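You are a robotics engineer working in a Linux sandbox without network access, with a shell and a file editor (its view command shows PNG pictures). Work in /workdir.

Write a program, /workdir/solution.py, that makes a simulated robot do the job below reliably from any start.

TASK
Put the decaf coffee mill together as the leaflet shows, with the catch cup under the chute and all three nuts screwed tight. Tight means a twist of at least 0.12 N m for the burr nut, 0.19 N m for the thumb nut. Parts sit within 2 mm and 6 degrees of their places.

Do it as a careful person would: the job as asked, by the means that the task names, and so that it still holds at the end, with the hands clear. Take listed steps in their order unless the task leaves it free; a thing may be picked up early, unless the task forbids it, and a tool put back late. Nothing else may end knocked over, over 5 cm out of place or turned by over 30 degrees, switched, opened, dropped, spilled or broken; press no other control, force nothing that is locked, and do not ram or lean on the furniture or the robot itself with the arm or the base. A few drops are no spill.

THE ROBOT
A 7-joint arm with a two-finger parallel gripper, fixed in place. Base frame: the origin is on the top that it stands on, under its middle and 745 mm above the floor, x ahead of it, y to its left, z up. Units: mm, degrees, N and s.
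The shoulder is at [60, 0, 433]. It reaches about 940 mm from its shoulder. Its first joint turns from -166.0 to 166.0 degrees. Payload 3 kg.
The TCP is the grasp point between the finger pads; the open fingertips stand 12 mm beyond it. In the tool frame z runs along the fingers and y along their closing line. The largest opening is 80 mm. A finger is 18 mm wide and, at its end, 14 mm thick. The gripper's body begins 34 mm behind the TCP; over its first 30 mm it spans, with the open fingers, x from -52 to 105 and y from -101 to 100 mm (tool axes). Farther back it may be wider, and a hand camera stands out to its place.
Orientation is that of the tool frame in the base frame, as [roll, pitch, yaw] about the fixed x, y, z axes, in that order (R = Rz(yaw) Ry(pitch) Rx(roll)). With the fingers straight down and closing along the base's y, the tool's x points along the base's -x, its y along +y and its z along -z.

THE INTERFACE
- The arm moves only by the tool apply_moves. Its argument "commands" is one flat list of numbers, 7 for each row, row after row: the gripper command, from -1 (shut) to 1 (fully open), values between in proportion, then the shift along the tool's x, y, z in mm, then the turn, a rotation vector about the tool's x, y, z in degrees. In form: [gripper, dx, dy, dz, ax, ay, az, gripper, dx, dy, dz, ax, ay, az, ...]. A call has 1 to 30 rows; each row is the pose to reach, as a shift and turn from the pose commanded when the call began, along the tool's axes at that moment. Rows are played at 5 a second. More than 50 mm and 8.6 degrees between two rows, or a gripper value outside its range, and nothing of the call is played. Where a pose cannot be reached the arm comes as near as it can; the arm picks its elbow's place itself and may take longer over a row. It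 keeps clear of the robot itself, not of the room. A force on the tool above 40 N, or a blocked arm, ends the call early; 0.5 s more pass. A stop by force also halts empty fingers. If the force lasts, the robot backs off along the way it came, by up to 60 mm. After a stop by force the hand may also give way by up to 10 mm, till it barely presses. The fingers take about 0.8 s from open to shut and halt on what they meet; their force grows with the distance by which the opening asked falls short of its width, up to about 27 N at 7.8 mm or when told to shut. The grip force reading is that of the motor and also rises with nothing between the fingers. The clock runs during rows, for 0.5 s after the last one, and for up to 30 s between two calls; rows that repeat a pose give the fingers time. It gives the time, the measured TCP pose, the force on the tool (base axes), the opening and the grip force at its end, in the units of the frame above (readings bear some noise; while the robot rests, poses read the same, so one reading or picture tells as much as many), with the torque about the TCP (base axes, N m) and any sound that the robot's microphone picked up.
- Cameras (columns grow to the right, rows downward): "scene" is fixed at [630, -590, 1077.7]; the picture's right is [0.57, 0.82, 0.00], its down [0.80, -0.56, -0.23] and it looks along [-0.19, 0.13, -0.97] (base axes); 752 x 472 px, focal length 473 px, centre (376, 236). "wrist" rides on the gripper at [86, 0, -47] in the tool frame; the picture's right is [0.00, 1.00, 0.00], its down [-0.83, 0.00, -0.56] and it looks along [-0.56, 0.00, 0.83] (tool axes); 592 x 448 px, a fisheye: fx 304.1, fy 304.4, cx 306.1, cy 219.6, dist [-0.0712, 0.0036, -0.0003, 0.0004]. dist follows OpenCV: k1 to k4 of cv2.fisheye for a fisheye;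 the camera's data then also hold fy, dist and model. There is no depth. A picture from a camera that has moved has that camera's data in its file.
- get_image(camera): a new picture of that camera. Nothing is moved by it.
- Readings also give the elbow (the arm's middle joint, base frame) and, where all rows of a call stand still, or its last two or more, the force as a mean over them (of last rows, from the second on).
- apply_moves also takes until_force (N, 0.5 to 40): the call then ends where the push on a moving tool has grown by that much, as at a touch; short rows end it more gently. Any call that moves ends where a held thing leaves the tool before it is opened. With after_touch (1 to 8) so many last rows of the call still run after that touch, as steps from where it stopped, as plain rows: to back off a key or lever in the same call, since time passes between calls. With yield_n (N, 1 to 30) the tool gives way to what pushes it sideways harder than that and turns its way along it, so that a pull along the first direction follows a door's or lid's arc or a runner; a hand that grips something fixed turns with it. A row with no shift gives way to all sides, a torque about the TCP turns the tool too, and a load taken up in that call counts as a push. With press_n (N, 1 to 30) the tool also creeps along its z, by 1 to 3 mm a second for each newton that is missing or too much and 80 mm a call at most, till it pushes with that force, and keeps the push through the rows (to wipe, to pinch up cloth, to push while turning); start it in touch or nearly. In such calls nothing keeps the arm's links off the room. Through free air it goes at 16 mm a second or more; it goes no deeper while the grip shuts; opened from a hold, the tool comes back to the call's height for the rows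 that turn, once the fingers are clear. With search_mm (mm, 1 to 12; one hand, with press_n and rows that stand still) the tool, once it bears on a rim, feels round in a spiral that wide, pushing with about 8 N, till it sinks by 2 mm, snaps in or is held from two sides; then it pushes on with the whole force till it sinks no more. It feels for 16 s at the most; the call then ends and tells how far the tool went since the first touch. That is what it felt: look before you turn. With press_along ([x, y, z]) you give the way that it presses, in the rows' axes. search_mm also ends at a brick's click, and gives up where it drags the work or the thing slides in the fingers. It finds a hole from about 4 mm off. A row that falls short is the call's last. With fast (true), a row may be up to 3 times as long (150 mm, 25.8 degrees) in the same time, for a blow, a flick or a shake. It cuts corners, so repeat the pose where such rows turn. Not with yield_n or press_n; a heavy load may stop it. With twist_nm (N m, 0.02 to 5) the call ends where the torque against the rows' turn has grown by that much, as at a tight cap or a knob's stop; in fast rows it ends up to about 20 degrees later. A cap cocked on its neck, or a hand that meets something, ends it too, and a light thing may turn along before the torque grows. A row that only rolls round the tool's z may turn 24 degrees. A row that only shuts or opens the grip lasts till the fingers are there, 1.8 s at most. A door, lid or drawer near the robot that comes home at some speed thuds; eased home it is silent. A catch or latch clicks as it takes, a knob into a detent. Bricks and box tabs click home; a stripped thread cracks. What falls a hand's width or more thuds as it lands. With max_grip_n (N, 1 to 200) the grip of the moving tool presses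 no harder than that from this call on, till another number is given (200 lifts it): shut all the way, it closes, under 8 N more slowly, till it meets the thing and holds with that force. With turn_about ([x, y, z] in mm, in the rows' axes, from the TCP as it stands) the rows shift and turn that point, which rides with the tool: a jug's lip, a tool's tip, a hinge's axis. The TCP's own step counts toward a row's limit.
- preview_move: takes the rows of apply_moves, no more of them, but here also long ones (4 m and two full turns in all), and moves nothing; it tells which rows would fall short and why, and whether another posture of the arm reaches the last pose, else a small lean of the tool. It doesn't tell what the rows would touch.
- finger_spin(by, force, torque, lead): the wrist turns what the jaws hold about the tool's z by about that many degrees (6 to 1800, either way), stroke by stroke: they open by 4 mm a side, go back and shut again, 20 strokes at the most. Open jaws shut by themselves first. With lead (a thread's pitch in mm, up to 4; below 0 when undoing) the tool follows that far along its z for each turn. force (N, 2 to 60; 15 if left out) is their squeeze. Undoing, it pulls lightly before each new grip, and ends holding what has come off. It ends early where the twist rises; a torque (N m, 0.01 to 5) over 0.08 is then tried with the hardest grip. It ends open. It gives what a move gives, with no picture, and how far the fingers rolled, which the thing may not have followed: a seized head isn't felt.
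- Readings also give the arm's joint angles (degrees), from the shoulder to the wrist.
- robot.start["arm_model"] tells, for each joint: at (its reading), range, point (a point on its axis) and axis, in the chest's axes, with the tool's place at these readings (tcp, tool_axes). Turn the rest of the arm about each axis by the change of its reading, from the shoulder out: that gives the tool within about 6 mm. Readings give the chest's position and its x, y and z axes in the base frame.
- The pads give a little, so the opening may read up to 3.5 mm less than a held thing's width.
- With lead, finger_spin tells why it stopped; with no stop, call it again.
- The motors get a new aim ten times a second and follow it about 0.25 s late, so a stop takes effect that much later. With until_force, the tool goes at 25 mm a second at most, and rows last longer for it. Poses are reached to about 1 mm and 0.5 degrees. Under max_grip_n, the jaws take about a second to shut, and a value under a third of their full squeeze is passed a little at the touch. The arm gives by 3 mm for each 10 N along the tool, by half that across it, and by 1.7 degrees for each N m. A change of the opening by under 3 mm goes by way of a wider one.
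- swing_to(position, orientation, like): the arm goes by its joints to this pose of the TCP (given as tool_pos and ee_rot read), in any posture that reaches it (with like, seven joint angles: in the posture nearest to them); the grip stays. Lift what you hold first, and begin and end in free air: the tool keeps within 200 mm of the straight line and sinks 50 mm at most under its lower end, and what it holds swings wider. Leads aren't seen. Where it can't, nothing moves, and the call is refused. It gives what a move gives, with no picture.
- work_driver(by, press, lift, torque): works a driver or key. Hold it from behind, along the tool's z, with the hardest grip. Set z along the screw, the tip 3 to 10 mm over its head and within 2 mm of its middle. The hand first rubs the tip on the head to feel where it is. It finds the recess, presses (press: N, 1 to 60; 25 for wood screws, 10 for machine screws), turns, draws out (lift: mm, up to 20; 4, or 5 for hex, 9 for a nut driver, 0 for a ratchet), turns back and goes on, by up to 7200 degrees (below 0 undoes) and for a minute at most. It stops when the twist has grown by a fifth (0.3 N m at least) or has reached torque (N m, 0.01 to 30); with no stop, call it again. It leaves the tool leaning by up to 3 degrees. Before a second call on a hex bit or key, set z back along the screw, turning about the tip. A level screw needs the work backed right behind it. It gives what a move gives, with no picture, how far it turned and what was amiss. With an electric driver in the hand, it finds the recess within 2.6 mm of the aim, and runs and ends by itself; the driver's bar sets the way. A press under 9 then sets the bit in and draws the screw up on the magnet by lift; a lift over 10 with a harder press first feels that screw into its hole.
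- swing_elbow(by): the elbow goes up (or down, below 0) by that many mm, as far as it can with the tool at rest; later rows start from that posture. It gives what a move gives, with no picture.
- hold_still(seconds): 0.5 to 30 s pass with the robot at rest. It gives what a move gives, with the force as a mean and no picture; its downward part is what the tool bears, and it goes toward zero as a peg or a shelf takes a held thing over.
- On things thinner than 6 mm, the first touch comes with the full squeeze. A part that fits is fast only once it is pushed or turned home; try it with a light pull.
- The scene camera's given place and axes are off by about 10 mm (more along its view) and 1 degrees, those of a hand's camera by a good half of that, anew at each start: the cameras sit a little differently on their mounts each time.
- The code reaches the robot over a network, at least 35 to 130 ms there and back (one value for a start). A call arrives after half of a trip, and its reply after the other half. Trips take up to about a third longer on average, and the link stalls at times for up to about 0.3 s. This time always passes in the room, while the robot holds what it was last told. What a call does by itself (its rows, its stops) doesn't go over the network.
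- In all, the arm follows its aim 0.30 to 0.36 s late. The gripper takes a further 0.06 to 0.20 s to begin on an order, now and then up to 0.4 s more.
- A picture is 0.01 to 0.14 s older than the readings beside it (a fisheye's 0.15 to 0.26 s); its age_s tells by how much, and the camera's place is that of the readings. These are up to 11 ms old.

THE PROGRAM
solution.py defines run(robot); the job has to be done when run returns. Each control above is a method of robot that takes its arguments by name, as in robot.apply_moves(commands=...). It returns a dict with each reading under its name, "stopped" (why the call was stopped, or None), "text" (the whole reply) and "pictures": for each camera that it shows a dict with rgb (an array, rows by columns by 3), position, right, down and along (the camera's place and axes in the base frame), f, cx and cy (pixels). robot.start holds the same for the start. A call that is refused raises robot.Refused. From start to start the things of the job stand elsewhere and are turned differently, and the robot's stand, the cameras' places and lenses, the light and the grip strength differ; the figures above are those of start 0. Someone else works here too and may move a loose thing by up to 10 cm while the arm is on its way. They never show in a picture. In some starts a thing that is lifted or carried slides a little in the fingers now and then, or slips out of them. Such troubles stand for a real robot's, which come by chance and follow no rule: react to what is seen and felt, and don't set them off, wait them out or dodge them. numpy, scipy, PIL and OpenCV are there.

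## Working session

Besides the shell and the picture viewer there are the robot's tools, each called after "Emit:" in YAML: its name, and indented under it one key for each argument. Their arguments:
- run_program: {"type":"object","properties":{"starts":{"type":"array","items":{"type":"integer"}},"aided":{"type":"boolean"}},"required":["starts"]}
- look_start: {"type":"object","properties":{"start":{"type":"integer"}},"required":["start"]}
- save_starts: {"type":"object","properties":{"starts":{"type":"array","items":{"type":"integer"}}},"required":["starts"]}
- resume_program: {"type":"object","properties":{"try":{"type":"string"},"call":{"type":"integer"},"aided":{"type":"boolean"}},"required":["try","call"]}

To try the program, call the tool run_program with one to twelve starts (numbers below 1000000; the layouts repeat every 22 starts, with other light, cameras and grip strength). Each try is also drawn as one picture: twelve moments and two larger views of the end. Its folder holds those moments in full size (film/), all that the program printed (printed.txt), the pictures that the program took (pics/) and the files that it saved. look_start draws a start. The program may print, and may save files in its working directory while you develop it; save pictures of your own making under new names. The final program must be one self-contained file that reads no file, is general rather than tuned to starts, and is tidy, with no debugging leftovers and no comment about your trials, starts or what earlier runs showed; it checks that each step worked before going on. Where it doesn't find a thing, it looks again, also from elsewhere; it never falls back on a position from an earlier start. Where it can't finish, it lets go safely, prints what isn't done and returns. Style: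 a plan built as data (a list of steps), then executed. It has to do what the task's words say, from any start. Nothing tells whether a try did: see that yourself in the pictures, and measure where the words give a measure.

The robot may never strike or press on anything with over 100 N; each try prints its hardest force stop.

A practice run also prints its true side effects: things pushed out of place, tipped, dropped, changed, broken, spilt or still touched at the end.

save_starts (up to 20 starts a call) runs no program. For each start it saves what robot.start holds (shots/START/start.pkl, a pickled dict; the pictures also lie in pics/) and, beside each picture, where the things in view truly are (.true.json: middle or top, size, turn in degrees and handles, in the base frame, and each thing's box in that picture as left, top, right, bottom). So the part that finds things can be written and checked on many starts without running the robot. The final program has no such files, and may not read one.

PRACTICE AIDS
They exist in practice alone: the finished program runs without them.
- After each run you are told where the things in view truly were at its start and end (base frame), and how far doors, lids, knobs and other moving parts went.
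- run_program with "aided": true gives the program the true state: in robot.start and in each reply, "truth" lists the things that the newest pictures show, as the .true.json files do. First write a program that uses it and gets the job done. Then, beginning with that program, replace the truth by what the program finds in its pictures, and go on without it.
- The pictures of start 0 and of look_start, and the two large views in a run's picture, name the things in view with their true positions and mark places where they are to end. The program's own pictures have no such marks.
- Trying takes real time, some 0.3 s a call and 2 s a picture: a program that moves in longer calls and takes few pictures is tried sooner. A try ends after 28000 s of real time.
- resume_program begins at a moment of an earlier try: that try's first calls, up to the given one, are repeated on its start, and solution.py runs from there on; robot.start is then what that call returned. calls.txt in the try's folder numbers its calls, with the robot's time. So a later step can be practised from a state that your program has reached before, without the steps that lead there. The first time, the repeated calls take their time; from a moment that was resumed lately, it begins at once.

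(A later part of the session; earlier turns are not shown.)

Emit:
run_program:
  starts: [0,1,2,3,4,5,6,9,10,12]
  aided: true

```text
start 0: the program ran to its end; ended at 95 s after 65 calls; force stops 0; side effects: none; picture: runs/008_start0/film.png
truly, at the start (base frame, mm): catch cup middle [486.0, -657.0, 38.0], turned 161.0 degrees; sweeper wheel middle [476.0, -523.0, 16.0], turned 22.0 degrees; cone burr middle [475.0, -254.0, 17.0], turned -123.0 degrees; burr chamber middle [315.0, -744.0, 24.0], turned 27.0 degrees; ring burr middle [193.0, -542.0, 23.0], turned 11.0 degrees; bridge plate middle [235.0, -210.0, 28.0], turned 90.0 degrees; spring middle [330.0, -118.0, 35.0], turned -18.0 degrees; spring middle [299.0, -282.0, 35.0], turned 64.0 degrees; hopper middle [245.0, -90.0, 52.0], turned 90.0 degrees; hopper lid middle [366.0, -48.0, 28.0], turned -134.0 degrees; burr nut middle [419.0, -372.0, 20.0], turned 147.0 degrees; thumb nut middle [443.0, -181.0, 19.0], turned 149.0 degrees; thumb nut middle [145.0, -371.0, 7.0], turned 4.0 degrees
truly, at the end (base frame, mm): catch cup middle [486.0, -657.0, 38.0], turned 161.0 degrees; sweeper wheel middle [476.0, -523.0, 16.0], turned 22.0 degrees; cone burr middle [475.0, -254.0, 17.0], turned -123.0 degrees; burr chamber middle [315.0, -744.0, 24.0], turned 27.0 degrees; ring burr middle [193.0, -542.0, 23.0], turned 11.0 degrees; bridge plate middle [235.0, -210.0, 28.0], turned 90.0 degrees; spring middle [330.0, -118.0, 35.0], turned -18.0 degrees; spring middle [299.0, -282.0, 35.0], turned 64.0 degrees; hopper middle [245.0, -90.0, 52.0], turned 90.0 degrees; hopper lid middle [366.0, -48.0, 28.0], turned -134.0 degrees; burr nut middle [419.0, -372.0, 20.0], turned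 147.0 degrees; thumb nut middle [443.0, -181.0, 19.0], turned 149.0 degrees; thumb nut middle [145.0, -371.0, 7.0], turned 4.0 degrees; mill base middle [276.0, -375.0, 100.0], turned 90.0 degrees; coffee mill leaflet middle [-14.0, -544.0, 133.0], turned 84.0 degrees; blue parts board middle [315.0, -375.0, 14.0], turned 90.0 degrees
mill [ 275.89 -374.9     0.  ] 89.98069089563946 mount [-2.01 -3.09 -9.5   0.01  0.09 -0.33] leaflet [ -13.73 -544.67] 83.94331599658739 9 12 81.71732425689697 15.784329155000002

start 1: the program ran to its end; ended at 90 s after 61 calls; force stops 0; side effects: none; picture: runs/008_start1/film.png
truly, at the start (base frame, mm): catch cup middle [628.0, -126.0, 43.0], turned -167.0 degrees; sweeper wheel middle [526.0, 51.0, 20.0], turned 159.0 degrees; cone burr middle [527.0, -218.0, 22.0], turned -17.0 degrees; burr chamber middle [716.0, -33.0, 23.0], turned -141.0 degrees; ring burr middle [732.0, -308.0, 19.0], turned 171.0 degrees; bridge plate middle [315.0, 18.0, 28.0], turned 135.0 degrees; spring middle [588.0, -58.0, 35.0], turned 102.0 degrees; spring middle [258.0, -57.0, 23.0], turned -177.0 degrees; hopper middle [237.0, 246.0, 40.0], turned 154.0 degrees; hopper lid middle [397.0, 212.0, 28.0], turned -84.0 degrees; burr nut middle [791.0, -256.0, 8.0], turned -144.0 degrees; thumb nut middle [489.0, 102.0, 19.0], turned -46.0 degrees; thumb nut middle [419.0, 18.0, 19.0], turned 139.0 degrees; coffee mill leaflet middle [367.0, -355.0, 133.0], turned 145.0 degrees; mill base middle [460.0, -70.0, 100.0], turned 135.0 degrees
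truly, at the end (base frame, mm): catch cup middle [628.0, -126.0, 43.0], turned -167.0 degrees; sweeper wheel middle [526.0, 51.0, 20.0], turned 159.0 degrees; cone burr middle [527.0, -218.0, 22.0], turned -17.0 degrees; burr chamber middle [716.0, -33.0, 23.0], turned -141.0 degrees; ring burr middle [732.0, -308.0, 19.0], turned 171.0 degrees; bridge plate middle [315.0, 18.0, 28.0], turned 135.0 degrees; spring middle [588.0, -58.0, 35.0], turned 102.0 degrees; spring middle [258.0, -57.0, 23.0], turned -177.0 degrees; hopper middle [237.0, 246.0, 40.0], turned 154.0 degrees; hopper lid middle [397.0, 212.0, 28.0], turned -84.0 degrees; burr nut middle [791.0, -256.0, 8.0], turned -144.0 degrees; thumb nut middle [489.0, 102.0, 19.0], turned -46.0 degrees; thumb nut middle [419.0, 18.0, 19.0], turned 139.0 degrees; coffee mill leaflet middle [367.0, -355.0, 133.0], turned 145.0 degrees; mill base middle [460.0, -70.0, 100.0], turned 135.0 degrees; blue parts board middle [488.0, -42.0, 14.0], turned 135.0 degrees
mill [460.74 -70.33   0.  ] 134.90502985794618 mount [-2.76  0.26 -4.63 -0.53  0.19  0.57] leaflet [ 368.23 -354.43] 144.87124735198068 9 11 91.82553339004517 16.670760163

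start 2: the program ran to its end; ended at 98 s after 64 calls; force stops 0; side effects: none; picture: runs/008_start2/film.png
truly, at the start (base frame, mm): catch cup middle [588.0, -238.0, 43.0], turned 70.0 degrees; sweeper wheel middle [397.0, -126.0, 20.0], turned 135.0 degrees; cone burr middle [586.0, -9.0, 22.0], turned -112.0 degrees; burr chamber middle [679.0, -48.0, 28.0], turned 61.0 degrees; ring burr middle [475.0, -156.0, 23.0], turned 85.0 degrees; bridge plate middle [244.0, 88.0, 28.0], turned 135.0 degrees; spring middle [218.0, 238.0, 35.0], turned 179.0 degrees; spring middle [278.0, 346.0, 35.0], turned 124.0 degrees; hopper middle [360.0, 145.0, 52.0], turned -105.0 degrees; hopper lid middle [206.0, 329.0, 24.0], turned 44.0 degrees; burr nut middle [462.0, 108.0, 20.0], turned -173.0 degrees; thumb nut middle [544.0, 55.0, 19.0], turned 72.0 degrees; thumb nut middle [447.0, 177.0, 19.0], turned 39.0 degrees; mill base middle [390.0, 1.0, 100.0], turned 135.0 degrees; blue parts board middle [417.0, 28.0, 14.0], turned 135.0 degrees
truly, at the end (base frame, mm): catch cup middle [588.0, -238.0, 43.0], turned 70.0 degrees; sweeper wheel middle [397.0, -126.0, 20.0], turned 135.0 degrees; cone burr middle [586.0, -9.0, 22.0], turned -112.0 degrees; burr chamber middle [679.0, -48.0, 28.0], turned 61.0 degrees; ring burr middle [475.0, -156.0, 23.0], turned 85.0 degrees; bridge plate middle [244.0, 88.0, 28.0], turned 135.0 degrees; spring middle [218.0, 238.0, 35.0], turned 179.0 degrees; spring middle [278.0, 346.0, 35.0], turned 124.0 degrees; hopper middle [360.0, 145.0, 52.0], turned -105.0 degrees; hopper lid middle [206.0, 329.0, 24.0], turned 44.0 degrees; burr nut middle [462.0, 108.0, 20.0], turned -173.0 degrees; thumb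 nut middle [544.0, 55.0, 19.0], turned 72.0 degrees; thumb nut middle [447.0, 177.0, 19.0], turned 39.0 degrees; mill base middle [390.0, 1.0, 100.0], turned 135.0 degrees; coffee mill leaflet middle [337.0, -368.0, 133.0], turned 151.0 degrees; blue parts board middle [417.0, 28.0, 14.0], turned 135.0 degrees
mill [389.91   0.02   0.  ] 134.91074280613157 mount [ 3.65 -0.67 -8.37  0.41  0.5  -0.32] leaflet [ 338.04 -369.26] 150.43663166885 9 12 95.38883686065674 18.373297162

start 3: the program ran to its end; ended at 91 s after 64 calls; force stops 0; side effects: none; picture: runs/008_start3/film.png
truly, at the start (base frame, mm): catch cup middle [488.0, -148.0, 43.0], turned -113.0 degrees; sweeper wheel middle [603.0, 117.0, 20.0], turned 173.0 degrees; cone burr middle [710.0, 49.0, 10.0], turned 45.0 degrees; burr chamber middle [627.0, -181.0, 28.0], turned 18.0 degrees; ring burr middle [764.0, -30.0, 20.0], turned 57.0 degrees; bridge plate middle [244.0, 159.0, 28.0], turned 135.0 degrees; spring middle [353.0, -40.0, 35.0], turned 95.0 degrees; spring middle [404.0, 358.0, 7.0], turned 131.0 degrees; hopper middle [486.0, 230.0, 52.0], turned 79.0 degrees; hopper lid middle [339.0, 245.0, 28.0], turned -137.0 degrees; burr nut middle [651.0, -61.0, 20.0], turned -145.0 degrees; thumb nut middle [199.0, 268.0, 19.0], turned -43.0 degrees; thumb nut middle [148.0, 304.0, 19.0], turned 113.0 degrees; coffee mill leaflet middle [361.0, -276.0, 133.0], turned 141.0 degrees; mill base middle [390.0, 71.0, 100.0], turned 135.0 degrees
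truly, at the end (base frame, mm): catch cup middle [488.0, -148.0, 43.0], turned -113.0 degrees; sweeper wheel middle [603.0, 117.0, 20.0], turned 173.0 degrees; cone burr middle [710.0, 49.0, 10.0], turned 45.0 degrees; burr chamber middle [627.0, -181.0, 28.0], turned 18.0 degrees; ring burr middle [764.0, -30.0, 20.0], turned 57.0 degrees; bridge plate middle [244.0, 159.0, 28.0], turned 135.0 degrees; spring middle [353.0, -40.0, 35.0], turned 95.0 degrees; spring middle [404.0, 358.0, 7.0], turned 131.0 degrees; hopper middle [486.0, 230.0, 52.0], turned 79.0 degrees; hopper lid middle [339.0, 245.0, 28.0], turned -137.0 degrees; burr nut middle [651.0, -61.0, 20.0], turned -145.0 degrees; thumb nut middle [199.0, 268.0, 19.0], turned -43.0 degrees; thumb nut middle [148.0, 304.0, 19.0], turned 113.0 degrees; mill base middle [390.0, 71.0, 100.0], turned 135.0 degrees; coffee mill leaflet middle [361.0, -276.0, 133.0], turned 141.0 degrees; blue parts board middle [417.0, 99.0, 14.0], turned 135.0 degrees
mill [389.84  71.02   0.  ] 134.9689808676485 mount [ 2.69 -0.04 -1.34 -0.52  0.04 -0.37] leaflet [ 361.77 -276.83] 140.96179142734167 9 12 86.62063670158386 16.562202040000003

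start 4: the program ran to its end; ended at 96 s after 64 calls; force stops 0; side effects: none; picture: runs/008_start4/film.png
truly, at the start (base frame, mm): catch cup middle [769.0, -3.0, 37.0], turned 31.0 degrees; sweeper wheel middle [662.0, 34.0, 20.0], turned 78.0 degrees; cone burr middle [607.0, -151.0, 22.0], turned -163.0 degrees; burr chamber middle [712.0, -100.0, 28.0], turned 135.0 degrees; ring burr middle [698.0, -276.0, 23.0], turned 27.0 degrees; bridge plate middle [350.0, 53.0, 28.0], turned 135.0 degrees; spring middle [514.0, 199.0, 35.0], turned -158.0 degrees; spring middle [467.0, 82.0, 35.0], turned -164.0 degrees; hopper middle [230.0, 236.0, 40.0], turned 173.0 degrees; hopper lid middle [359.0, 191.0, 28.0], turned 117.0 degrees; burr nut middle [832.0, -216.0, 8.0], turned -16.0 degrees; thumb nut middle [566.0, 134.0, 19.0], turned 107.0 degrees; thumb nut middle [409.0, 260.0, 19.0], turned -93.0 degrees; mill base middle [496.0, -34.0, 100.0], turned 135.0 degrees; blue parts board middle [523.0, -7.0, 14.0], turned 135.0 degrees; coffee mill leaflet middle [481.0, -427.0, 133.0], turned 142.0 degrees
truly, at the end (base frame, mm): catch cup middle [769.0, -3.0, 37.0], turned 31.0 degrees; sweeper wheel middle [662.0, 34.0, 20.0], turned 78.0 degrees; cone burr middle [607.0, -151.0, 22.0], turned -163.0 degrees; burr chamber middle [712.0, -100.0, 28.0], turned 135.0 degrees; ring burr middle [698.0, -276.0, 23.0], turned 27.0 degrees; bridge plate middle [350.0, 53.0, 28.0], turned 135.0 degrees; spring middle [514.0, 199.0, 35.0], turned -158.0 degrees; spring middle [467.0, 82.0, 35.0], turned -164.0 degrees; hopper middle [230.0, 236.0, 40.0], turned 173.0 degrees; hopper lid middle [359.0, 191.0, 28.0], turned 117.0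 degrees; burr nut middle [832.0, -216.0, 8.0], turned -16.0 degrees; thumb nut middle [566.0, 134.0, 19.0], turned 107.0 degrees; thumb nut middle [409.0, 260.0, 19.0], turned -93.0 degrees; mill base middle [496.0, -34.0, 100.0], turned 135.0 degrees; blue parts board middle [523.0, -7.0, 14.0], turned 135.0 degrees; coffee mill leaflet middle [481.0, -427.0, 133.0], turned 142.0 degrees
mill [495.25 -34.66   0.  ] 134.96734929759026 mount [  1.38   2.27 -10.21  -0.01   0.53  -0.24] leaflet [ 482.49 -426.83] 141.4924989469043 9 12 89.18658876419067 16.483552067999998

start 5: the program ran to its end; ended at 91 s after 61 calls; force stops 0; side effects: none; picture: runs/008_start5/film.png
truly, at the start (base frame, mm): catch cup middle [758.0, -297.0, 26.0], turned -136.0 degrees; sweeper wheel middle [508.0, 113.0, 20.0], turned 76.0 degrees; cone burr middle [467.0, -193.0, 22.0], turned -103.0 degrees; burr chamber middle [685.0, -110.0, 28.0], turned 101.0 degrees; ring burr middle [632.0, 60.0, 13.0], turned -76.0 degrees; bridge plate middle [279.0, 53.0, 28.0], turned 135.0 degrees; spring middle [373.0, 248.0, 35.0], turned -175.0 degrees; spring middle [621.0, -29.0, 35.0], turned -53.0 degrees; hopper middle [284.0, 209.0, 52.0], turned -5.0 degrees; hopper lid middle [200.0, 273.0, 18.0], turned -99.0 degrees; burr nut middle [529.0, -232.0, 20.0], turned -101.0 degrees; thumb nut middle [440.0, 258.0, 7.0], turned -153.0 degrees; thumb nut middle [573.0, 0.0, 19.0], turned -151.0 degrees; mill base middle [425.0, -34.0, 100.0], turned 135.0 degrees; blue parts board middle [453.0, -7.0, 14.0], turned 135.0 degrees
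truly, at the end (base frame, mm): catch cup middle [758.0, -297.0, 26.0], turned -136.0 degrees; sweeper wheel middle [508.0, 113.0, 20.0], turned 76.0 degrees; cone burr middle [467.0, -193.0, 22.0], turned -103.0 degrees; burr chamber middle [685.0, -110.0, 28.0], turned 101.0 degrees; ring burr middle [632.0, 60.0, 13.0], turned -76.0 degrees; bridge plate middle [279.0, 53.0, 28.0], turned 135.0 degrees; spring middle [373.0, 248.0, 35.0], turned -175.0 degrees; spring middle [621.0, -29.0, 35.0], turned -53.0 degrees; hopper middle [284.0, 209.0, 52.0], turned -5.0 degrees; hopper lid middle [200.0, 273.0, 18.0], turned -99.0 degrees; burr nut middle [529.0, -232.0, 20.0], turned -101.0 degrees; thumb nut middle [440.0, 258.0, 7.0], turned -153.0 degrees; thumb nut middle [573.0, 0.0, 19.0], turned -151.0 degrees; mill base middle [425.0, -34.0, 100.0], turned 135.0 degrees; coffee mill leaflet middle [386.0, -385.0, 133.0], turned 149.0 degrees; blue parts board middle [453.0, -7.0, 14.0], turned 135.0 degrees
mill [424.85 -34.3    0.  ] 134.94258472317242 mount [-6.58 -2.72  3.13 -0.24 -0.07 -0.84] leaflet [ 389.35 -385.44] 148.97008264975557 9 11 80.0571186542511 15.837718347

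start 6: the program ran to its end; ended at 92 s after 64 calls; force stops 0; side effects: none; picture: runs/008_start6/film.png
truly, at the start (base frame, mm): catch cup middle [551.0, -132.0, 43.0], turned 111.0 degrees; sweeper wheel middle [806.0, -124.0, 20.0], turned 34.0 degrees; cone burr middle [373.0, 122.0, 22.0], turned -18.0 degrees; burr chamber middle [731.0, 30.0, 22.0], turned 53.0 degrees; ring burr middle [727.0, -222.0, 23.0], turned 20.0 degrees; bridge plate middle [315.0, 88.0, 28.0], turned 135.0 degrees; spring middle [448.0, 129.0, 35.0], turned -40.0 degrees; spring middle [632.0, 116.0, 23.0], turned -178.0 degrees; hopper middle [435.0, 228.0, 52.0], turned 124.0 degrees; hopper lid middle [309.0, 308.0, 28.0], turned 118.0 degrees; burr nut middle [591.0, 197.0, 8.0], turned -23.0 degrees; thumb nut middle [508.0, 177.0, 19.0], turned -148.0 degrees; thumb nut middle [662.0, 81.0, 10.0], turned 56.0 degrees; mill base middle [460.0, 1.0, 100.0], turned 135.0 degrees; blue parts board middle [488.0, 28.0, 14.0], turned 135.0 degrees; coffee mill leaflet middle [367.0, -299.0, 133.0], turned 135.0 degrees
truly, at the end (base frame, mm): catch cup middle [551.0, -132.0, 43.0], turned 111.0 degrees; sweeper wheel middle [806.0, -124.0, 20.0], turned 34.0 degrees; cone burr middle [373.0, 122.0, 22.0], turned -18.0 degrees; burr chamber middle [731.0, 30.0, 22.0], turned 53.0 degrees; ring burr middle [727.0, -222.0, 23.0], turned 20.0 degrees; bridge plate middle [315.0, 88.0, 28.0], turned 135.0 degrees; spring middle [448.0, 129.0, 35.0], turned -40.0 degrees; spring middle [632.0, 116.0, 23.0], turned -178.0 degrees; hopper middle [435.0, 228.0, 52.0], turned 124.0 degrees; hopper lid middle [309.0, 308.0, 28.0], turned 118.0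 degrees; burr nut middle [591.0, 197.0, 8.0], turned -23.0 degrees; thumb nut middle [508.0, 177.0, 19.0], turned -148.0 degrees; thumb nut middle [662.0, 81.0, 10.0], turned 56.0 degrees; mill base middle [460.0, 1.0, 100.0], turned 135.0 degrees; coffee mill leaflet middle [367.0, -299.0, 133.0], turned 135.0 degrees; blue parts board middle [488.0, 28.0, 14.0], turned 135.0 degrees
mill [460.48  -0.06   0.  ] 134.8789969944079 mount [ 4.14  3.78 -2.32 -0.41  0.18  0.22] leaflet [ 369.17 -300.68] 134.94144961641211 9 12 91.40554547309875 17.622379103

start 9: the program ran to its end; ended at 93 s after 61 calls; force stops 0; side effects: none; picture: runs/008_start9/film.png
truly, at the start (base frame, mm): catch cup middle [589.0, -292.0, 43.0], turned 145.0 degrees; sweeper wheel middle [526.0, 126.0, 20.0], turned 147.0 degrees; cone burr middle [670.0, -18.0, 22.0], turned 121.0 degrees; burr chamber middle [657.0, -222.0, 28.0], turned 52.0 degrees; ring burr middle [813.0, -245.0, 13.0], turned 150.0 degrees; bridge plate middle [315.0, 18.0, 28.0], turned 135.0 degrees; spring middle [586.0, -46.0, 35.0], turned 172.0 degrees; spring middle [342.0, -122.0, 23.0], turned 137.0 degrees; hopper middle [430.0, 150.0, 52.0], turned 63.0 degrees; hopper lid middle [288.0, 231.0, 28.0], turned 47.0 degrees; burr nut middle [753.0, -100.0, 20.0], turned -129.0 degrees; thumb nut middle [484.0, -202.0, 19.0], turned -66.0 degrees; thumb nut middle [487.0, 196.0, 7.0], turned -135.0 degrees; mill base middle [460.0, -70.0, 100.0], turned 135.0 degrees; blue parts board middle [488.0, -42.0, 14.0], turned 135.0 degrees
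truly, at the end (base frame, mm): catch cup middle [589.0, -292.0, 43.0], turned 145.0 degrees; sweeper wheel middle [526.0, 126.0, 20.0], turned 147.0 degrees; cone burr middle [670.0, -18.0, 22.0], turned 121.0 degrees; burr chamber middle [657.0, -222.0, 28.0], turned 52.0 degrees; ring burr middle [813.0, -245.0, 13.0], turned 150.0 degrees; bridge plate middle [315.0, 18.0, 28.0], turned 135.0 degrees; spring middle [586.0, -46.0, 35.0], turned 172.0 degrees; spring middle [342.0, -122.0, 23.0], turned 137.0 degrees; hopper middle [430.0, 150.0, 52.0], turned 63.0 degrees; hopper lid middle [288.0, 231.0, 28.0], turned 47.0 degrees; burr nut middle [753.0, -100.0, 20.0], turned -129.0 degrees; thumb nut middle [484.0, -202.0, 19.0], turned -66.0 degrees; thumb nut middle [487.0, 196.0, 7.0], turned -135.0 degrees; mill base middle [460.0, -70.0, 100.0], turned 135.0 degrees; blue parts board middle [488.0, -42.0, 14.0], turned 135.0 degrees; coffee mill leaflet middle [400.0, -435.0, 133.0], turned 115.0 degrees
mill [460.42 -69.8    0.  ] 134.96003590698677 mount [-8.97 -0.16 -4.92  0.17  0.86 -0.62] leaflet [ 402.76 -435.28] 114.99298482476244 9 11 92.85393571853638 17.824828404

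start 10: the program ran to its end; ended at 98 s after 64 calls; force stops 0; side effects: none; picture: runs/008_start10/film.png
truly, at the start (base frame, mm): catch cup middle [805.0, -193.0, 31.0], turned -22.0 degrees; sweeper wheel middle [648.0, 106.0, 14.0], turned -62.0 degrees; cone burr middle [583.0, 67.0, 22.0], turned 149.0 degrees; burr chamber middle [687.0, -16.0, 28.0], turned 56.0 degrees; ring burr middle [600.0, -247.0, 23.0], turned -86.0 degrees; bridge plate middle [315.0, 88.0, 28.0], turned 135.0 degrees; spring middle [463.0, -156.0, 35.0], turned 124.0 degrees; spring middle [425.0, 203.0, 35.0], turned -158.0 degrees; hopper middle [237.0, 180.0, 52.0], turned 135.0 degrees; hopper lid middle [411.0, 305.0, 28.0], turned -78.0 degrees; burr nut middle [680.0, -103.0, 20.0], turned -83.0 degrees; thumb nut middle [246.0, 317.0, 7.0], turned -176.0 degrees; thumb nut middle [573.0, 174.0, 10.0], turned -146.0 degrees; coffee mill leaflet middle [401.0, -350.0, 133.0], turned 143.0 degrees
truly, at the end (base frame, mm): catch cup middle [805.0, -193.0, 31.0], turned -22.0 degrees; sweeper wheel middle [648.0, 106.0, 14.0], turned -62.0 degrees; cone burr middle [583.0, 67.0, 22.0], turned 149.0 degrees; burr chamber middle [687.0, -16.0, 28.0], turned 56.0 degrees; ring burr middle [600.0, -247.0, 23.0], turned -86.0 degrees; bridge plate middle [315.0, 88.0, 28.0], turned 135.0 degrees; spring middle [463.0, -156.0, 35.0], turned 124.0 degrees; spring middle [425.0, 203.0, 35.0], turned -158.0 degrees; hopper middle [237.0, 180.0, 52.0], turned 135.0 degrees; hopper lid middle [411.0, 305.0, 28.0], turned -78.0 degrees; burr nut middle [680.0, -103.0, 20.0], turned -83.0 degrees; thumb nut middle [246.0, 317.0, 7.0], turned -176.0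 degrees; thumb nut middle [573.0, 174.0, 10.0], turned -146.0 degrees; mill base middle [460.0, 1.0, 100.0], turned 135.0 degrees; coffee mill leaflet middle [401.0, -350.0, 133.0], turned 143.0 degrees; blue parts board middle [488.0, 28.0, 14.0], turned 135.0 degrees
mill [461.13   1.4    0.  ] 134.89914727144867 mount [ 6.75  2.86 -1.95 -0.4  -0.04  0.33] leaflet [ 402.59 -348.62] 143.47551530420526 9 12 93.55430507659912 17.582915879

start 12: the program ran to its end; ended at 92 s after 59 calls; force stops 0; side effects: none; picture: runs/008_start12/film.png
truly, at the start (base frame, mm): catch cup middle [654.0, 237.0, 43.0], turned 96.0 degrees; sweeper wheel middle [689.0, 460.0, 20.0], turned 34.0 degrees; cone burr middle [612.0, 481.0, 15.0], turned 95.0 degrees; burr chamber middle [520.0, 244.0, 28.0], turned 95.0 degrees; ring burr middle [691.0, 352.0, 23.0], turned 161.0 degrees; bridge plate middle [210.0, 235.0, 28.0], turned 180.0 degrees; spring middle [443.0, 447.0, 35.0], turned -178.0 degrees; spring middle [259.0, 362.0, 35.0], turned 156.0 degrees; hopper middle [240.0, 136.0, 40.0], turned 34.0 degrees; hopper lid middle [2.0, 397.0, 22.0], turned 102.0 degrees; burr nut middle [499.0, 444.0, 20.0], turned -137.0 degrees; thumb nut middle [334.0, 474.0, 12.0], turned 157.0 degrees; thumb nut middle [187.0, 340.0, 19.0], turned 56.0 degrees; mill base middle [375.0, 276.0, 100.0], turned 180.0 degrees; coffee mill leaflet middle [595.0, 12.0, 133.0], turned -179.0 degrees; blue parts board middle [375.0, 315.0, 14.0], turned 180.0 degrees
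truly, at the end (base frame, mm): catch cup middle [654.0, 237.0, 43.0], turned 96.0 degrees; sweeper wheel middle [689.0, 460.0, 20.0], turned 34.0 degrees; cone burr middle [612.0, 481.0, 15.0], turned 95.0 degrees; burr chamber middle [520.0, 244.0, 28.0], turned 95.0 degrees; ring burr middle [691.0, 352.0, 23.0], turned 161.0 degrees; bridge plate middle [210.0, 235.0, 28.0], turned 180.0 degrees; spring middle [443.0, 447.0, 35.0], turned -178.0 degrees; spring middle [259.0, 362.0, 35.0], turned 156.0 degrees; hopper middle [240.0, 136.0, 40.0], turned 34.0 degrees; hopper lid middle [2.0, 397.0, 22.0], turned 102.0 degrees; burr nut middle [499.0, 444.0, 20.0], turned -137.0 degrees; thumb nut middle [334.0, 474.0, 12.0], turned 157.0 degrees; thumb nut middle [187.0, 340.0, 19.0], turned 56.0 degrees; mill base middle [375.0, 276.0, 100.0], turned 180.0 degrees; coffee mill leaflet middle [595.0, 12.0, 133.0], turned -179.0 degrees; blue parts board middle [375.0, 315.0, 14.0], turned 180.0 degrees
mill [375.19 275.84   0.  ] -179.99156647464997 mount [ 3.62  5.25  3.06 -0.06  0.05  0.18] leaflet [595.95  13.32] -178.9402463975151 9 10 89.12264680862427 18.471663058
```

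Emit:
run_program:
  starts: [11,13,14,15,17,18,19,20,21]
  aided: true

```text
start 11: the program ran to its end; ended at 94 s after 61 calls; force stops 0; side effects: none; picture: runs/009_start11/film.png
truly, at the start (base frame, mm): catch cup middle [784.0, -181.0, 43.0], turned 166.0 degrees; sweeper wheel middle [680.0, -32.0, 20.0], turned -46.0 degrees; cone burr middle [368.0, 51.0, 22.0], turned -160.0 degrees; burr chamber middle [689.0, -319.0, 28.0], turned 21.0 degrees; ring burr middle [540.0, -265.0, 23.0], turned 179.0 degrees; bridge plate middle [315.0, 18.0, 28.0], turned 135.0 degrees; spring middle [417.0, 109.0, 35.0], turned 137.0 degrees; spring middle [547.0, 109.0, 35.0], turned 70.0 degrees; hopper middle [237.0, 110.0, 52.0], turned 135.0 degrees; hopper lid middle [303.0, 189.0, 28.0], turned 152.0 degrees; burr nut middle [588.0, -155.0, 20.0], turned -64.0 degrees; thumb nut middle [364.0, 250.0, 19.0], turned -8.0 degrees; thumb nut middle [237.0, 236.0, 7.0], turned -40.0 degrees; coffee mill leaflet middle [345.0, -364.0, 133.0], turned 137.0 degrees; mill base middle [460.0, -70.0, 100.0], turned 135.0 degrees
truly, at the end (base frame, mm): catch cup middle [784.0, -181.0, 43.0], turned 166.0 degrees; sweeper wheel middle [680.0, -32.0, 20.0], turned -46.0 degrees; cone burr middle [368.0, 51.0, 22.0], turned -160.0 degrees; burr chamber middle [689.0, -319.0, 28.0], turned 21.0 degrees; ring burr middle [540.0, -265.0, 23.0], turned 179.0 degrees; bridge plate middle [315.0, 18.0, 28.0], turned 135.0 degrees; spring middle [417.0, 109.0, 35.0], turned 137.0 degrees; spring middle [547.0, 109.0, 35.0], turned 70.0 degrees; hopper middle [237.0, 110.0, 52.0], turned 135.0 degrees; hopper lid middle [303.0, 189.0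, 28.0], turned 152.0 degrees; burr nut middle [588.0, -155.0, 20.0], turned -64.0 degrees; thumb nut middle [364.0, 250.0, 19.0], turned -8.0 degrees; thumb nut middle [237.0, 236.0, 7.0], turned -40.0 degrees; mill base middle [460.0, -70.0, 100.0], turned 135.0 degrees; coffee mill leaflet middle [345.0, -364.0, 133.0], turned 137.0 degrees; blue parts board middle [488.0, -42.0, 14.0], turned 135.0 degrees
mill [459.94 -69.53   0.  ] 134.94270852603395 mount [-0.51 -4.44  2.47 -0.31  0.45  0.4 ] leaflet [ 344.3  -363.06] 136.93537512671963 9 11 69.35686922073364 16.2595597

start 13: the program ran to its end; ended at 93 s after 65 calls; force stops 0; side effects: none; picture: runs/009_start13/film.png
truly, at the start (base frame, mm): catch cup middle [293.0, -690.0, 43.0], turned -87.0 degrees; sweeper wheel middle [435.0, -685.0, 20.0], turned -70.0 degrees; cone burr middle [477.0, -255.0, 16.0], turned 123.0 degrees; burr chamber middle [448.0, -457.0, 28.0], turned -152.0 degrees; ring burr middle [421.0, -349.0, 23.0], turned 106.0 degrees; bridge plate middle [235.0, -210.0, 28.0], turned 90.0 degrees; spring middle [261.0, -63.0, 35.0], turned 162.0 degrees; spring middle [310.0, -80.0, 35.0], turned 145.0 degrees; hopper middle [410.0, 49.0, 28.0], turned 179.0 degrees; hopper lid middle [332.0, -16.0, 25.0], turned 97.0 degrees; burr nut middle [209.0, -504.0, 20.0], turned 4.0 degrees; thumb nut middle [406.0, -116.0, 19.0], turned -42.0 degrees; thumb nut middle [151.0, -363.0, 7.0], turned 172.0 degrees; mill base middle [276.0, -375.0, 100.0], turned 90.0 degrees; coffee mill leaflet middle [-10.0, -577.0, 133.0], turned 100.0 degrees; blue parts board middle [315.0, -375.0, 14.0], turned 90.0 degrees
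truly, at the end (base frame, mm): catch cup middle [293.0, -690.0, 43.0], turned -87.0 degrees; sweeper wheel middle [435.0, -685.0, 20.0], turned -70.0 degrees; cone burr middle [477.0, -255.0, 16.0], turned 123.0 degrees; burr chamber middle [448.0, -457.0, 28.0], turned -152.0 degrees; ring burr middle [421.0, -349.0, 23.0], turned 106.0 degrees; bridge plate middle [235.0, -210.0, 28.0], turned 90.0 degrees; spring middle [261.0, -63.0, 35.0], turned 162.0 degrees; spring middle [310.0, -80.0, 35.0], turned 145.0 degrees; hopper middle [410.0, 49.0, 28.0], turned 179.0 degrees; hopper lid middle [332.0, -16.0, 25.0], turned 97.0 degrees; burr nut middle [209.0, -504.0, 20.0], turned 4.0 degrees; thumb nut middle [406.0, -116.0, 19.0], turned -42.0 degrees; thumb nut middle [151.0, -363.0, 7.0], turned 172.0 degrees; mill base middle [276.0, -375.0, 100.0], turned 90.0 degrees; coffee mill leaflet middle [-10.0, -577.0, 133.0], turned 100.0 degrees; blue parts board middle [315.0, -375.0, 14.0], turned 90.0 degrees
mill [ 275.49 -374.43    0.  ] 89.94417836752287 mount [ 2.07 -3.51 16.69 -0.39  0.53  0.09] leaflet [ -11.99 -576.9 ] 99.77597755319822 9 12 79.53601098060608 16.860738799

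start 14: the program ran to its end; ended at 97 s after 64 calls; force stops 0; side effects: none; picture: runs/009_start14/film.png
truly, at the start (base frame, mm): catch cup middle [404.0, -744.0, 43.0], turned 161.0 degrees; sweeper wheel middle [408.0, -537.0, 20.0], turned 144.0 degrees; cone burr middle [217.0, -732.0, 22.0], turned -81.0 degrees; burr chamber middle [301.0, -683.0, 28.0], turned -109.0 degrees; ring burr middle [175.0, -660.0, 23.0], turned 115.0 degrees; bridge plate middle [185.0, -260.0, 28.0], turned 90.0 degrees; spring middle [370.0, -262.0, 35.0], turned 63.0 degrees; spring middle [249.0, -54.0, 23.0], turned -56.0 degrees; hopper middle [263.0, -296.0, 52.0], turned 94.0 degrees; hopper lid middle [399.0, -115.0, 28.0], turned 44.0 degrees; burr nut middle [428.0, -379.0, 8.0], turned -144.0 degrees; thumb nut middle [357.0, -379.0, 19.0], turned -133.0 degrees; thumb nut middle [90.0, -298.0, 7.0], turned -22.0 degrees; mill base middle [226.0, -425.0, 100.0], turned 90.0 degrees; blue parts board middle [265.0, -425.0, 14.0], turned 90.0 degrees
truly, at the end (base frame, mm): catch cup middle [404.0, -744.0, 43.0], turned 161.0 degrees; sweeper wheel middle [408.0, -537.0, 20.0], turned 144.0 degrees; cone burr middle [217.0, -732.0, 22.0], turned -81.0 degrees; burr chamber middle [301.0, -683.0, 28.0], turned -109.0 degrees; ring burr middle [175.0, -660.0, 23.0], turned 115.0 degrees; bridge plate middle [185.0, -260.0, 28.0], turned 90.0 degrees; spring middle [370.0, -262.0, 35.0], turned 63.0 degrees; spring middle [249.0, -54.0, 23.0], turned -56.0 degrees; hopper middle [263.0, -296.0, 52.0], turned 94.0 degrees; hopper lid middle [399.0, -115.0, 28.0], turned 44.0 degrees; burr nut middle [428.0, -379.0, 8.0], turned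 -144.0 degrees; thumb nut middle [357.0, -379.0, 19.0], turned -133.0 degrees; thumb nut middle [90.0, -298.0, 7.0], turned -22.0 degrees; mill base middle [226.0, -425.0, 100.0], turned 90.0 degrees; blue parts board middle [265.0, -425.0, 14.0], turned 90.0 degrees; coffee mill leaflet middle [-47.0, -698.0, 133.0], turned 101.0 degrees
mill [ 226.67 -425.37    0.  ] 89.8541374211239 mount [-1.63  0.47 -7.06 -0.06  0.21  0.07] leaflet [ -46.49 -698.48] 100.29426874547089 9 12 78.34380292892456 16.649397835000002

start 15: the program ran to its end; ended at 93 s after 59 calls; force stops 0; side effects: none; picture: runs/009_start15/film.png
truly, at the start (base frame, mm): catch cup middle [574.0, 268.0, 43.0], turned 23.0 degrees; sweeper wheel middle [524.0, 478.0, 15.0], turned -125.0 degrees; cone burr middle [478.0, 287.0, 22.0], turned -74.0 degrees; burr chamber middle [677.0, 286.0, 28.0], turned -110.0 degrees; ring burr middle [657.0, 463.0, 23.0], turned -14.0 degrees; bridge plate middle [210.0, 235.0, 28.0], turned 180.0 degrees; spring middle [229.0, 455.0, 35.0], turned -174.0 degrees; spring middle [367.0, 385.0, 35.0], turned 66.0 degrees; hopper middle [-36.0, 308.0, 28.0], turned -64.0 degrees; hopper lid middle [75.0, 473.0, 25.0], turned 35.0 degrees; burr nut middle [268.0, 464.0, 20.0], turned -85.0 degrees; thumb nut middle [206.0, 138.0, 7.0], turned 115.0 degrees; thumb nut middle [394.0, 487.0, 7.0], turned -146.0 degrees; mill base middle [375.0, 276.0, 100.0], turned 180.0 degrees; blue parts board middle [375.0, 315.0, 14.0], turned 180.0 degrees
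truly, at the end (base frame, mm): catch cup middle [574.0, 268.0, 43.0], turned 23.0 degrees; sweeper wheel middle [524.0, 478.0, 15.0], turned -125.0 degrees; cone burr middle [478.0, 287.0, 22.0], turned -74.0 degrees; burr chamber middle [677.0, 286.0, 28.0], turned -110.0 degrees; ring burr middle [657.0, 463.0, 23.0], turned -14.0 degrees; bridge plate middle [210.0, 235.0, 28.0], turned 180.0 degrees; spring middle [229.0, 455.0, 35.0], turned -174.0 degrees; spring middle [367.0, 385.0, 35.0], turned 66.0 degrees; hopper middle [-36.0, 308.0, 28.0], turned -64.0 degrees; hopper lid middle [75.0, 473.0, 25.0], turned 35.0 degrees; burr nut middle [268.0, 464.0, 20.0], turned -85.0 degrees; thumb nut middle [206.0, 138.0, 7.0], turned 115.0 degrees; thumb nut middle [394.0, 487.0, 7.0], turned -146.0 degrees; mill base middle [375.0, 276.0, 100.0], turned 180.0 degrees; blue parts board middle [375.0, 315.0, 14.0], turned 180.0 degrees; coffee mill leaflet middle [631.0, 10.0, 133.0], turned -168.0 degrees
mill [374.87 275.78   0.  ] -179.9907564177677 mount [ 3.83  3.53  9.14 -0.12  0.55 -0.44] leaflet [630.87   9.61] -168.03438716034955 9 10 81.47764444351196 18.50399247

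start 17: the program ran to its end; ended at 98 s after 64 calls; force stops 0; side effects: none; picture: runs/009_start17/film.png
truly, at the start (base frame, mm): catch cup middle [318.0, -666.0, 43.0], turned 101.0 degrees; sweeper wheel middle [163.0, -563.0, 20.0], turned -70.0 degrees; cone burr middle [323.0, -764.0, 22.0], turned -82.0 degrees; burr chamber middle [229.0, -748.0, 28.0], turned 82.0 degrees; ring burr middle [229.0, -667.0, 23.0], turned 8.0 degrees; bridge plate middle [185.0, -260.0, 28.0], turned 90.0 degrees; spring middle [242.0, -137.0, 35.0], turned -146.0 degrees; spring middle [343.0, -374.0, 35.0], turned -128.0 degrees; hopper middle [86.0, -344.0, 40.0], turned 96.0 degrees; hopper lid middle [352.0, -95.0, 28.0], turned -142.0 degrees; burr nut middle [397.0, -668.0, 20.0], turned 59.0 degrees; thumb nut middle [278.0, -521.0, 19.0], turned 143.0 degrees; thumb nut middle [250.0, -42.0, 7.0], turned 112.0 degrees; coffee mill leaflet middle [-77.0, -591.0, 133.0], turned 86.0 degrees; mill base middle [226.0, -425.0, 100.0], turned 90.0 degrees; blue parts board middle [265.0, -425.0, 14.0], turned 90.0 degrees
truly, at the end (base frame, mm): catch cup middle [318.0, -666.0, 43.0], turned 101.0 degrees; sweeper wheel middle [163.0, -563.0, 20.0], turned -70.0 degrees; cone burr middle [323.0, -764.0, 22.0], turned -82.0 degrees; burr chamber middle [229.0, -748.0, 28.0], turned 82.0 degrees; ring burr middle [229.0, -667.0, 23.0], turned 8.0 degrees; bridge plate middle [185.0, -260.0, 28.0], turned 90.0 degrees; spring middle [242.0, -137.0, 35.0], turned -146.0 degrees; spring middle [343.0, -374.0, 35.0], turned -128.0 degrees; hopper middle [86.0, -344.0, 40.0], turned 96.0 degrees; hopper lid middle [352.0, -95.0,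 28.0], turned -142.0 degrees; burr nut middle [397.0, -668.0, 20.0], turned 59.0 degrees; thumb nut middle [278.0, -521.0, 19.0], turned 143.0 degrees; thumb nut middle [250.0, -42.0, 7.0], turned 112.0 degrees; mill base middle [226.0, -425.0, 100.0], turned 90.0 degrees; coffee mill leaflet middle [-77.0, -591.0, 133.0], turned 86.0 degrees; blue parts board middle [265.0, -425.0, 14.0], turned 90.0 degrees
mill [ 225.99 -425.7     0.  ] 89.810005247479 mount [-0.32 -2.56 -7.12 -0.07 -0.36  0.01] leaflet [ -76.72 -591.93] 85.66557173053064 9 12 82.21039295196533 17.225567452

start 18: the program ran to its end; ended at 90 s after 58 calls; force stops 0; side effects: none; picture: runs/009_start18/film.png
truly, at the start (base frame, mm): catch cup middle [646.0, 319.0, 37.0], turned 90.0 degrees; sweeper wheel middle [461.0, 239.0, 20.0], turned 108.0 degrees; cone burr middle [168.0, 300.0, 22.0], turned 41.0 degrees; burr chamber middle [299.0, 454.0, 28.0], turned 88.0 degrees; ring burr middle [537.0, 263.0, 23.0], turned 151.0 degrees; bridge plate middle [110.0, 235.0, 28.0], turned -180.0 degrees; spring middle [210.0, 461.0, 35.0], turned 97.0 degrees; spring middle [-100.0, 265.0, 7.0], turned 95.0 degrees; hopper middle [-151.0, 349.0, 28.0], turned -74.0 degrees; hopper lid middle [58.0, 487.0, 22.0], turned -105.0 degrees; burr nut middle [472.0, 290.0, 20.0], turned 91.0 degrees; thumb nut middle [254.0, 144.0, 7.0], turned 145.0 degrees; thumb nut middle [-11.0, 434.0, 19.0], turned -12.0 degrees; mill base middle [275.0, 276.0, 100.0], turned -180.0 degrees; blue parts board middle [275.0, 315.0, 14.0], turned -180.0 degrees; coffee mill leaflet middle [474.0, -29.0, 133.0], turned -177.0 degrees
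truly, at the end (base frame, mm): catch cup middle [646.0, 319.0, 37.0], turned 90.0 degrees; sweeper wheel middle [461.0, 239.0, 20.0], turned 108.0 degrees; cone burr middle [168.0, 300.0, 22.0], turned 41.0 degrees; burr chamber middle [299.0, 454.0, 28.0], turned 88.0 degrees; ring burr middle [537.0, 263.0, 23.0], turned 151.0 degrees; bridge plate middle [110.0, 235.0, 28.0], turned -180.0 degrees; spring middle [210.0, 461.0, 35.0], turned 97.0 degrees; spring middle [-100.0, 265.0, 7.0], turned 95.0 degrees; hopper middle [-151.0, 349.0, 28.0], turned -74.0 degrees; hopper lid middle [58.0, 487.0, 22.0], turned -105.0 degrees; burr nut middle [472.0, 290.0, 20.0], turned 91.0 degrees; thumb nut middle [254.0, 144.0, 7.0], turned 145.0 degrees; thumb nut middle [-11.0, 434.0, 19.0], turned -12.0 degrees; mill base middle [275.0, 276.0, 100.0], turned -180.0 degrees; coffee mill leaflet middle [474.0, -29.0, 133.0], turned -177.0 degrees; blue parts board middle [275.0, 315.0, 14.0], turned -180.0 degrees
mill [274.44 276.27   0.  ] 179.94798916370743 mount [ 6.66  8.24 -7.66 -0.39 -0.3   0.23] leaflet [475.06 -27.22] -176.35828543666733 9 10 84.97821736335754 17.640191681

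start 19: the program crashed; ended at 12 s after 9 calls; force stops 0; side effects: none; picture: runs/009_start19/film.png
truly, at the start (base frame, mm): catch cup middle [616.0, 57.0, 43.0], turned -131.0 degrees; sweeper wheel middle [583.0, 163.0, 15.0], turned -152.0 degrees; cone burr middle [567.0, -201.0, 22.0], turned -130.0 degrees; burr chamber middle [526.0, -93.0, 28.0], turned -98.0 degrees; ring burr middle [295.0, -24.0, 17.0], turned 159.0 degrees; bridge plate middle [279.0, 124.0, 28.0], turned 135.0 degrees; spring middle [536.0, 83.0, 35.0], turned -172.0 degrees; spring middle [412.0, 146.0, 35.0], turned -41.0 degrees; hopper middle [202.0, 216.0, 52.0], turned 135.0 degrees; hopper lid middle [374.0, 368.0, 25.0], turned 41.0 degrees; burr nut middle [655.0, -134.0, 20.0], turned -65.0 degrees; thumb nut middle [231.0, 46.0, 7.0], turned 106.0 degrees; thumb nut middle [443.0, 301.0, 10.0], turned -97.0 degrees; mill base middle [425.0, 36.0, 100.0], turned 135.0 degrees; blue parts board middle [453.0, 64.0, 14.0], turned 135.0 degrees
truly, at the end (base frame, mm): catch cup middle [616.0, 57.0, 43.0], turned -131.0 degrees; sweeper wheel middle [583.0, 163.0, 15.0], turned -152.0 degrees; cone burr middle [567.0, -201.0, 22.0], turned -130.0 degrees; burr chamber middle [526.0, -93.0, 28.0], turned -98.0 degrees; ring burr middle [295.0, -24.0, 17.0], turned 159.0 degrees; bridge plate middle [279.0, 124.0, 28.0], turned 135.0 degrees; spring middle [536.0, 83.0, 35.0], turned -172.0 degrees; spring middle [412.0, 146.0, 35.0], turned -41.0 degrees; hopper middle [202.0, 216.0, 52.0], turned 135.0 degrees; hopper lid middle [374.0, 368.0, 25.0], turned 41.0 degrees; burr nut middle [655.0, -134.0, 20.0], turned -65.0 degrees;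 thumb nut middle [231.0, 46.0, 7.0], turned 106.0 degrees; thumb nut middle [443.0, 301.0, 10.0], turned -97.0 degrees; mill base middle [425.0, 36.0, 100.0], turned 135.0 degrees; blue parts board middle [453.0, 64.0, 14.0], turned 135.0 degrees
Traceback (most recent call last):
  File "solution.py", line 907, in run
    a=W.find_fixtures()
  File "solution.py", line 856, in find_fixtures
    raise Trouble("the parts board could not be looked at")
<run_path>.Trouble: the parts board could not be looked at

start 20: the program ran to its end; ended at 87 s after 64 calls; force stops 0; side effects: none; picture: runs/009_start20/film.png
truly, at the start (base frame, mm): catch cup middle [402.0, 457.0, 43.0], turned -91.0 degrees; sweeper wheel middle [592.0, 420.0, 20.0], turned 90.0 degrees; cone burr middle [297.0, 187.0, 10.0], turned -42.0 degrees; burr chamber middle [574.0, 523.0, 26.0], turned 70.0 degrees; ring burr middle [738.0, 467.0, 18.0], turned 64.0 degrees; bridge plate middle [210.0, 285.0, 28.0], turned -180.0 degrees; spring middle [187.0, 349.0, 35.0], turned 166.0 degrees; spring middle [245.0, 192.0, 23.0], turned -65.0 degrees; hopper middle [191.0, 418.0, 52.0], turned 110.0 degrees; hopper lid middle [62.0, 459.0, 28.0], turned -71.0 degrees; burr nut middle [711.0, 373.0, 20.0], turned -180.0 degrees; thumb nut middle [314.0, 540.0, 7.0], turned -173.0 degrees; thumb nut middle [232.0, 530.0, 7.0], turned 126.0 degrees; mill base middle [375.0, 326.0, 100.0], turned 180.0 degrees
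truly, at the end (base frame, mm): catch cup middle [402.0, 457.0, 43.0], turned -91.0 degrees; sweeper wheel middle [592.0, 420.0, 20.0], turned 90.0 degrees; cone burr middle [297.0, 187.0, 10.0], turned -42.0 degrees; burr chamber middle [574.0, 523.0, 26.0], turned 70.0 degrees; ring burr middle [738.0, 467.0, 18.0], turned 64.0 degrees; bridge plate middle [210.0, 285.0, 28.0], turned -180.0 degrees; spring middle [187.0, 349.0, 35.0], turned 166.0 degrees; spring middle [245.0, 192.0, 23.0], turned -65.0 degrees; hopper middle [191.0, 418.0, 52.0], turned 110.0 degrees; hopper lid middle [62.0, 459.0, 28.0], turned -71.0 degrees; burr nut middle [711.0, 373.0, 20.0], turned -180.0 degrees; thumb nut middle [314.0, 540.0, 7.0], turned -173.0 degrees; thumb nut middle [232.0, 530.0, 7.0], turned 126.0 degrees; mill base middle [375.0, 326.0, 100.0], turned 180.0 degrees; blue parts board middle [375.0, 365.0, 14.0], turned 180.0 degrees; coffee mill leaflet middle [666.0, 60.0, 133.0], turned 169.0 degrees
mill [375.03 326.06   0.  ] 179.9907132366563 mount [-4.8  -2.49  2.91 -0.08  0.32 -0.13] leaflet [668.05  61.22] 168.13157066122508 9 12 83.96675109863281 17.298204055

start 21: the program ran to its end; ended at 95 s after 61 calls; force stops 0; side effects: none; picture: runs/009_start21/film.png
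truly, at the start (base frame, mm): catch cup middle [284.0, -719.0, 43.0], turned 84.0 degrees; sweeper wheel middle [383.0, -518.0, 20.0], turned 25.0 degrees; cone burr middle [154.0, -562.0, 22.0], turned -85.0 degrees; burr chamber middle [405.0, -639.0, 28.0], turned -180.0 degrees; ring burr middle [203.0, -756.0, 23.0], turned 30.0 degrees; bridge plate middle [185.0, -260.0, 28.0], turned 90.0 degrees; spring middle [238.0, -547.0, 35.0], turned 79.0 degrees; spring middle [286.0, -205.0, 35.0], turned -149.0 degrees; hopper middle [230.0, -15.0, 28.0], turned -169.0 degrees; hopper lid middle [358.0, -196.0, 28.0], turned 122.0 degrees; burr nut middle [239.0, -306.0, 20.0], turned 78.0 degrees; thumb nut middle [411.0, -391.0, 19.0], turned 80.0 degrees; thumb nut middle [106.0, -391.0, 12.0], turned -82.0 degrees; mill base middle [226.0, -425.0, 100.0], turned 90.0 degrees; blue parts board middle [265.0, -425.0, 14.0], turned 90.0 degrees
truly, at the end (base frame, mm): catch cup middle [284.0, -719.0, 43.0], turned 84.0 degrees; sweeper wheel middle [383.0, -518.0, 20.0], turned 25.0 degrees; cone burr middle [154.0, -562.0, 22.0], turned -85.0 degrees; burr chamber middle [405.0, -639.0, 28.0], turned -180.0 degrees; ring burr middle [203.0, -756.0, 23.0], turned 30.0 degrees; bridge plate middle [185.0, -260.0, 28.0], turned 90.0 degrees; spring middle [238.0, -547.0, 35.0], turned 79.0 degrees; spring middle [286.0, -205.0, 35.0], turned -149.0 degrees; hopper middle [230.0, -15.0, 28.0], turned -169.0 degrees; hopper lid middle [358.0, -196.0, 28.0], turned 122.0 degrees; burr nut middle [239.0, -306.0, 20.0], turned 78.0 degrees; thumb nut middle [411.0, -391.0, 19.0], turned 80.0 degrees; thumb nut middle [106.0, -391.0, 12.0], turned -82.0 degrees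; mill base middle [226.0, -425.0, 100.0], turned 90.0 degrees; blue parts board middle [265.0, -425.0, 14.0], turned 90.0 degrees; coffee mill leaflet middle [-66.0, -692.0, 133.0], turned 108.0 degrees
mill [ 223.05 -429.38    0.  ] 89.893778423746 mount [-2.51  6.58  3.85 -0.32  0.27  0.01] leaflet [ -67.03 -689.91] 107.93869387838595 9 11 78.69342637062073 17.101319416000003
```

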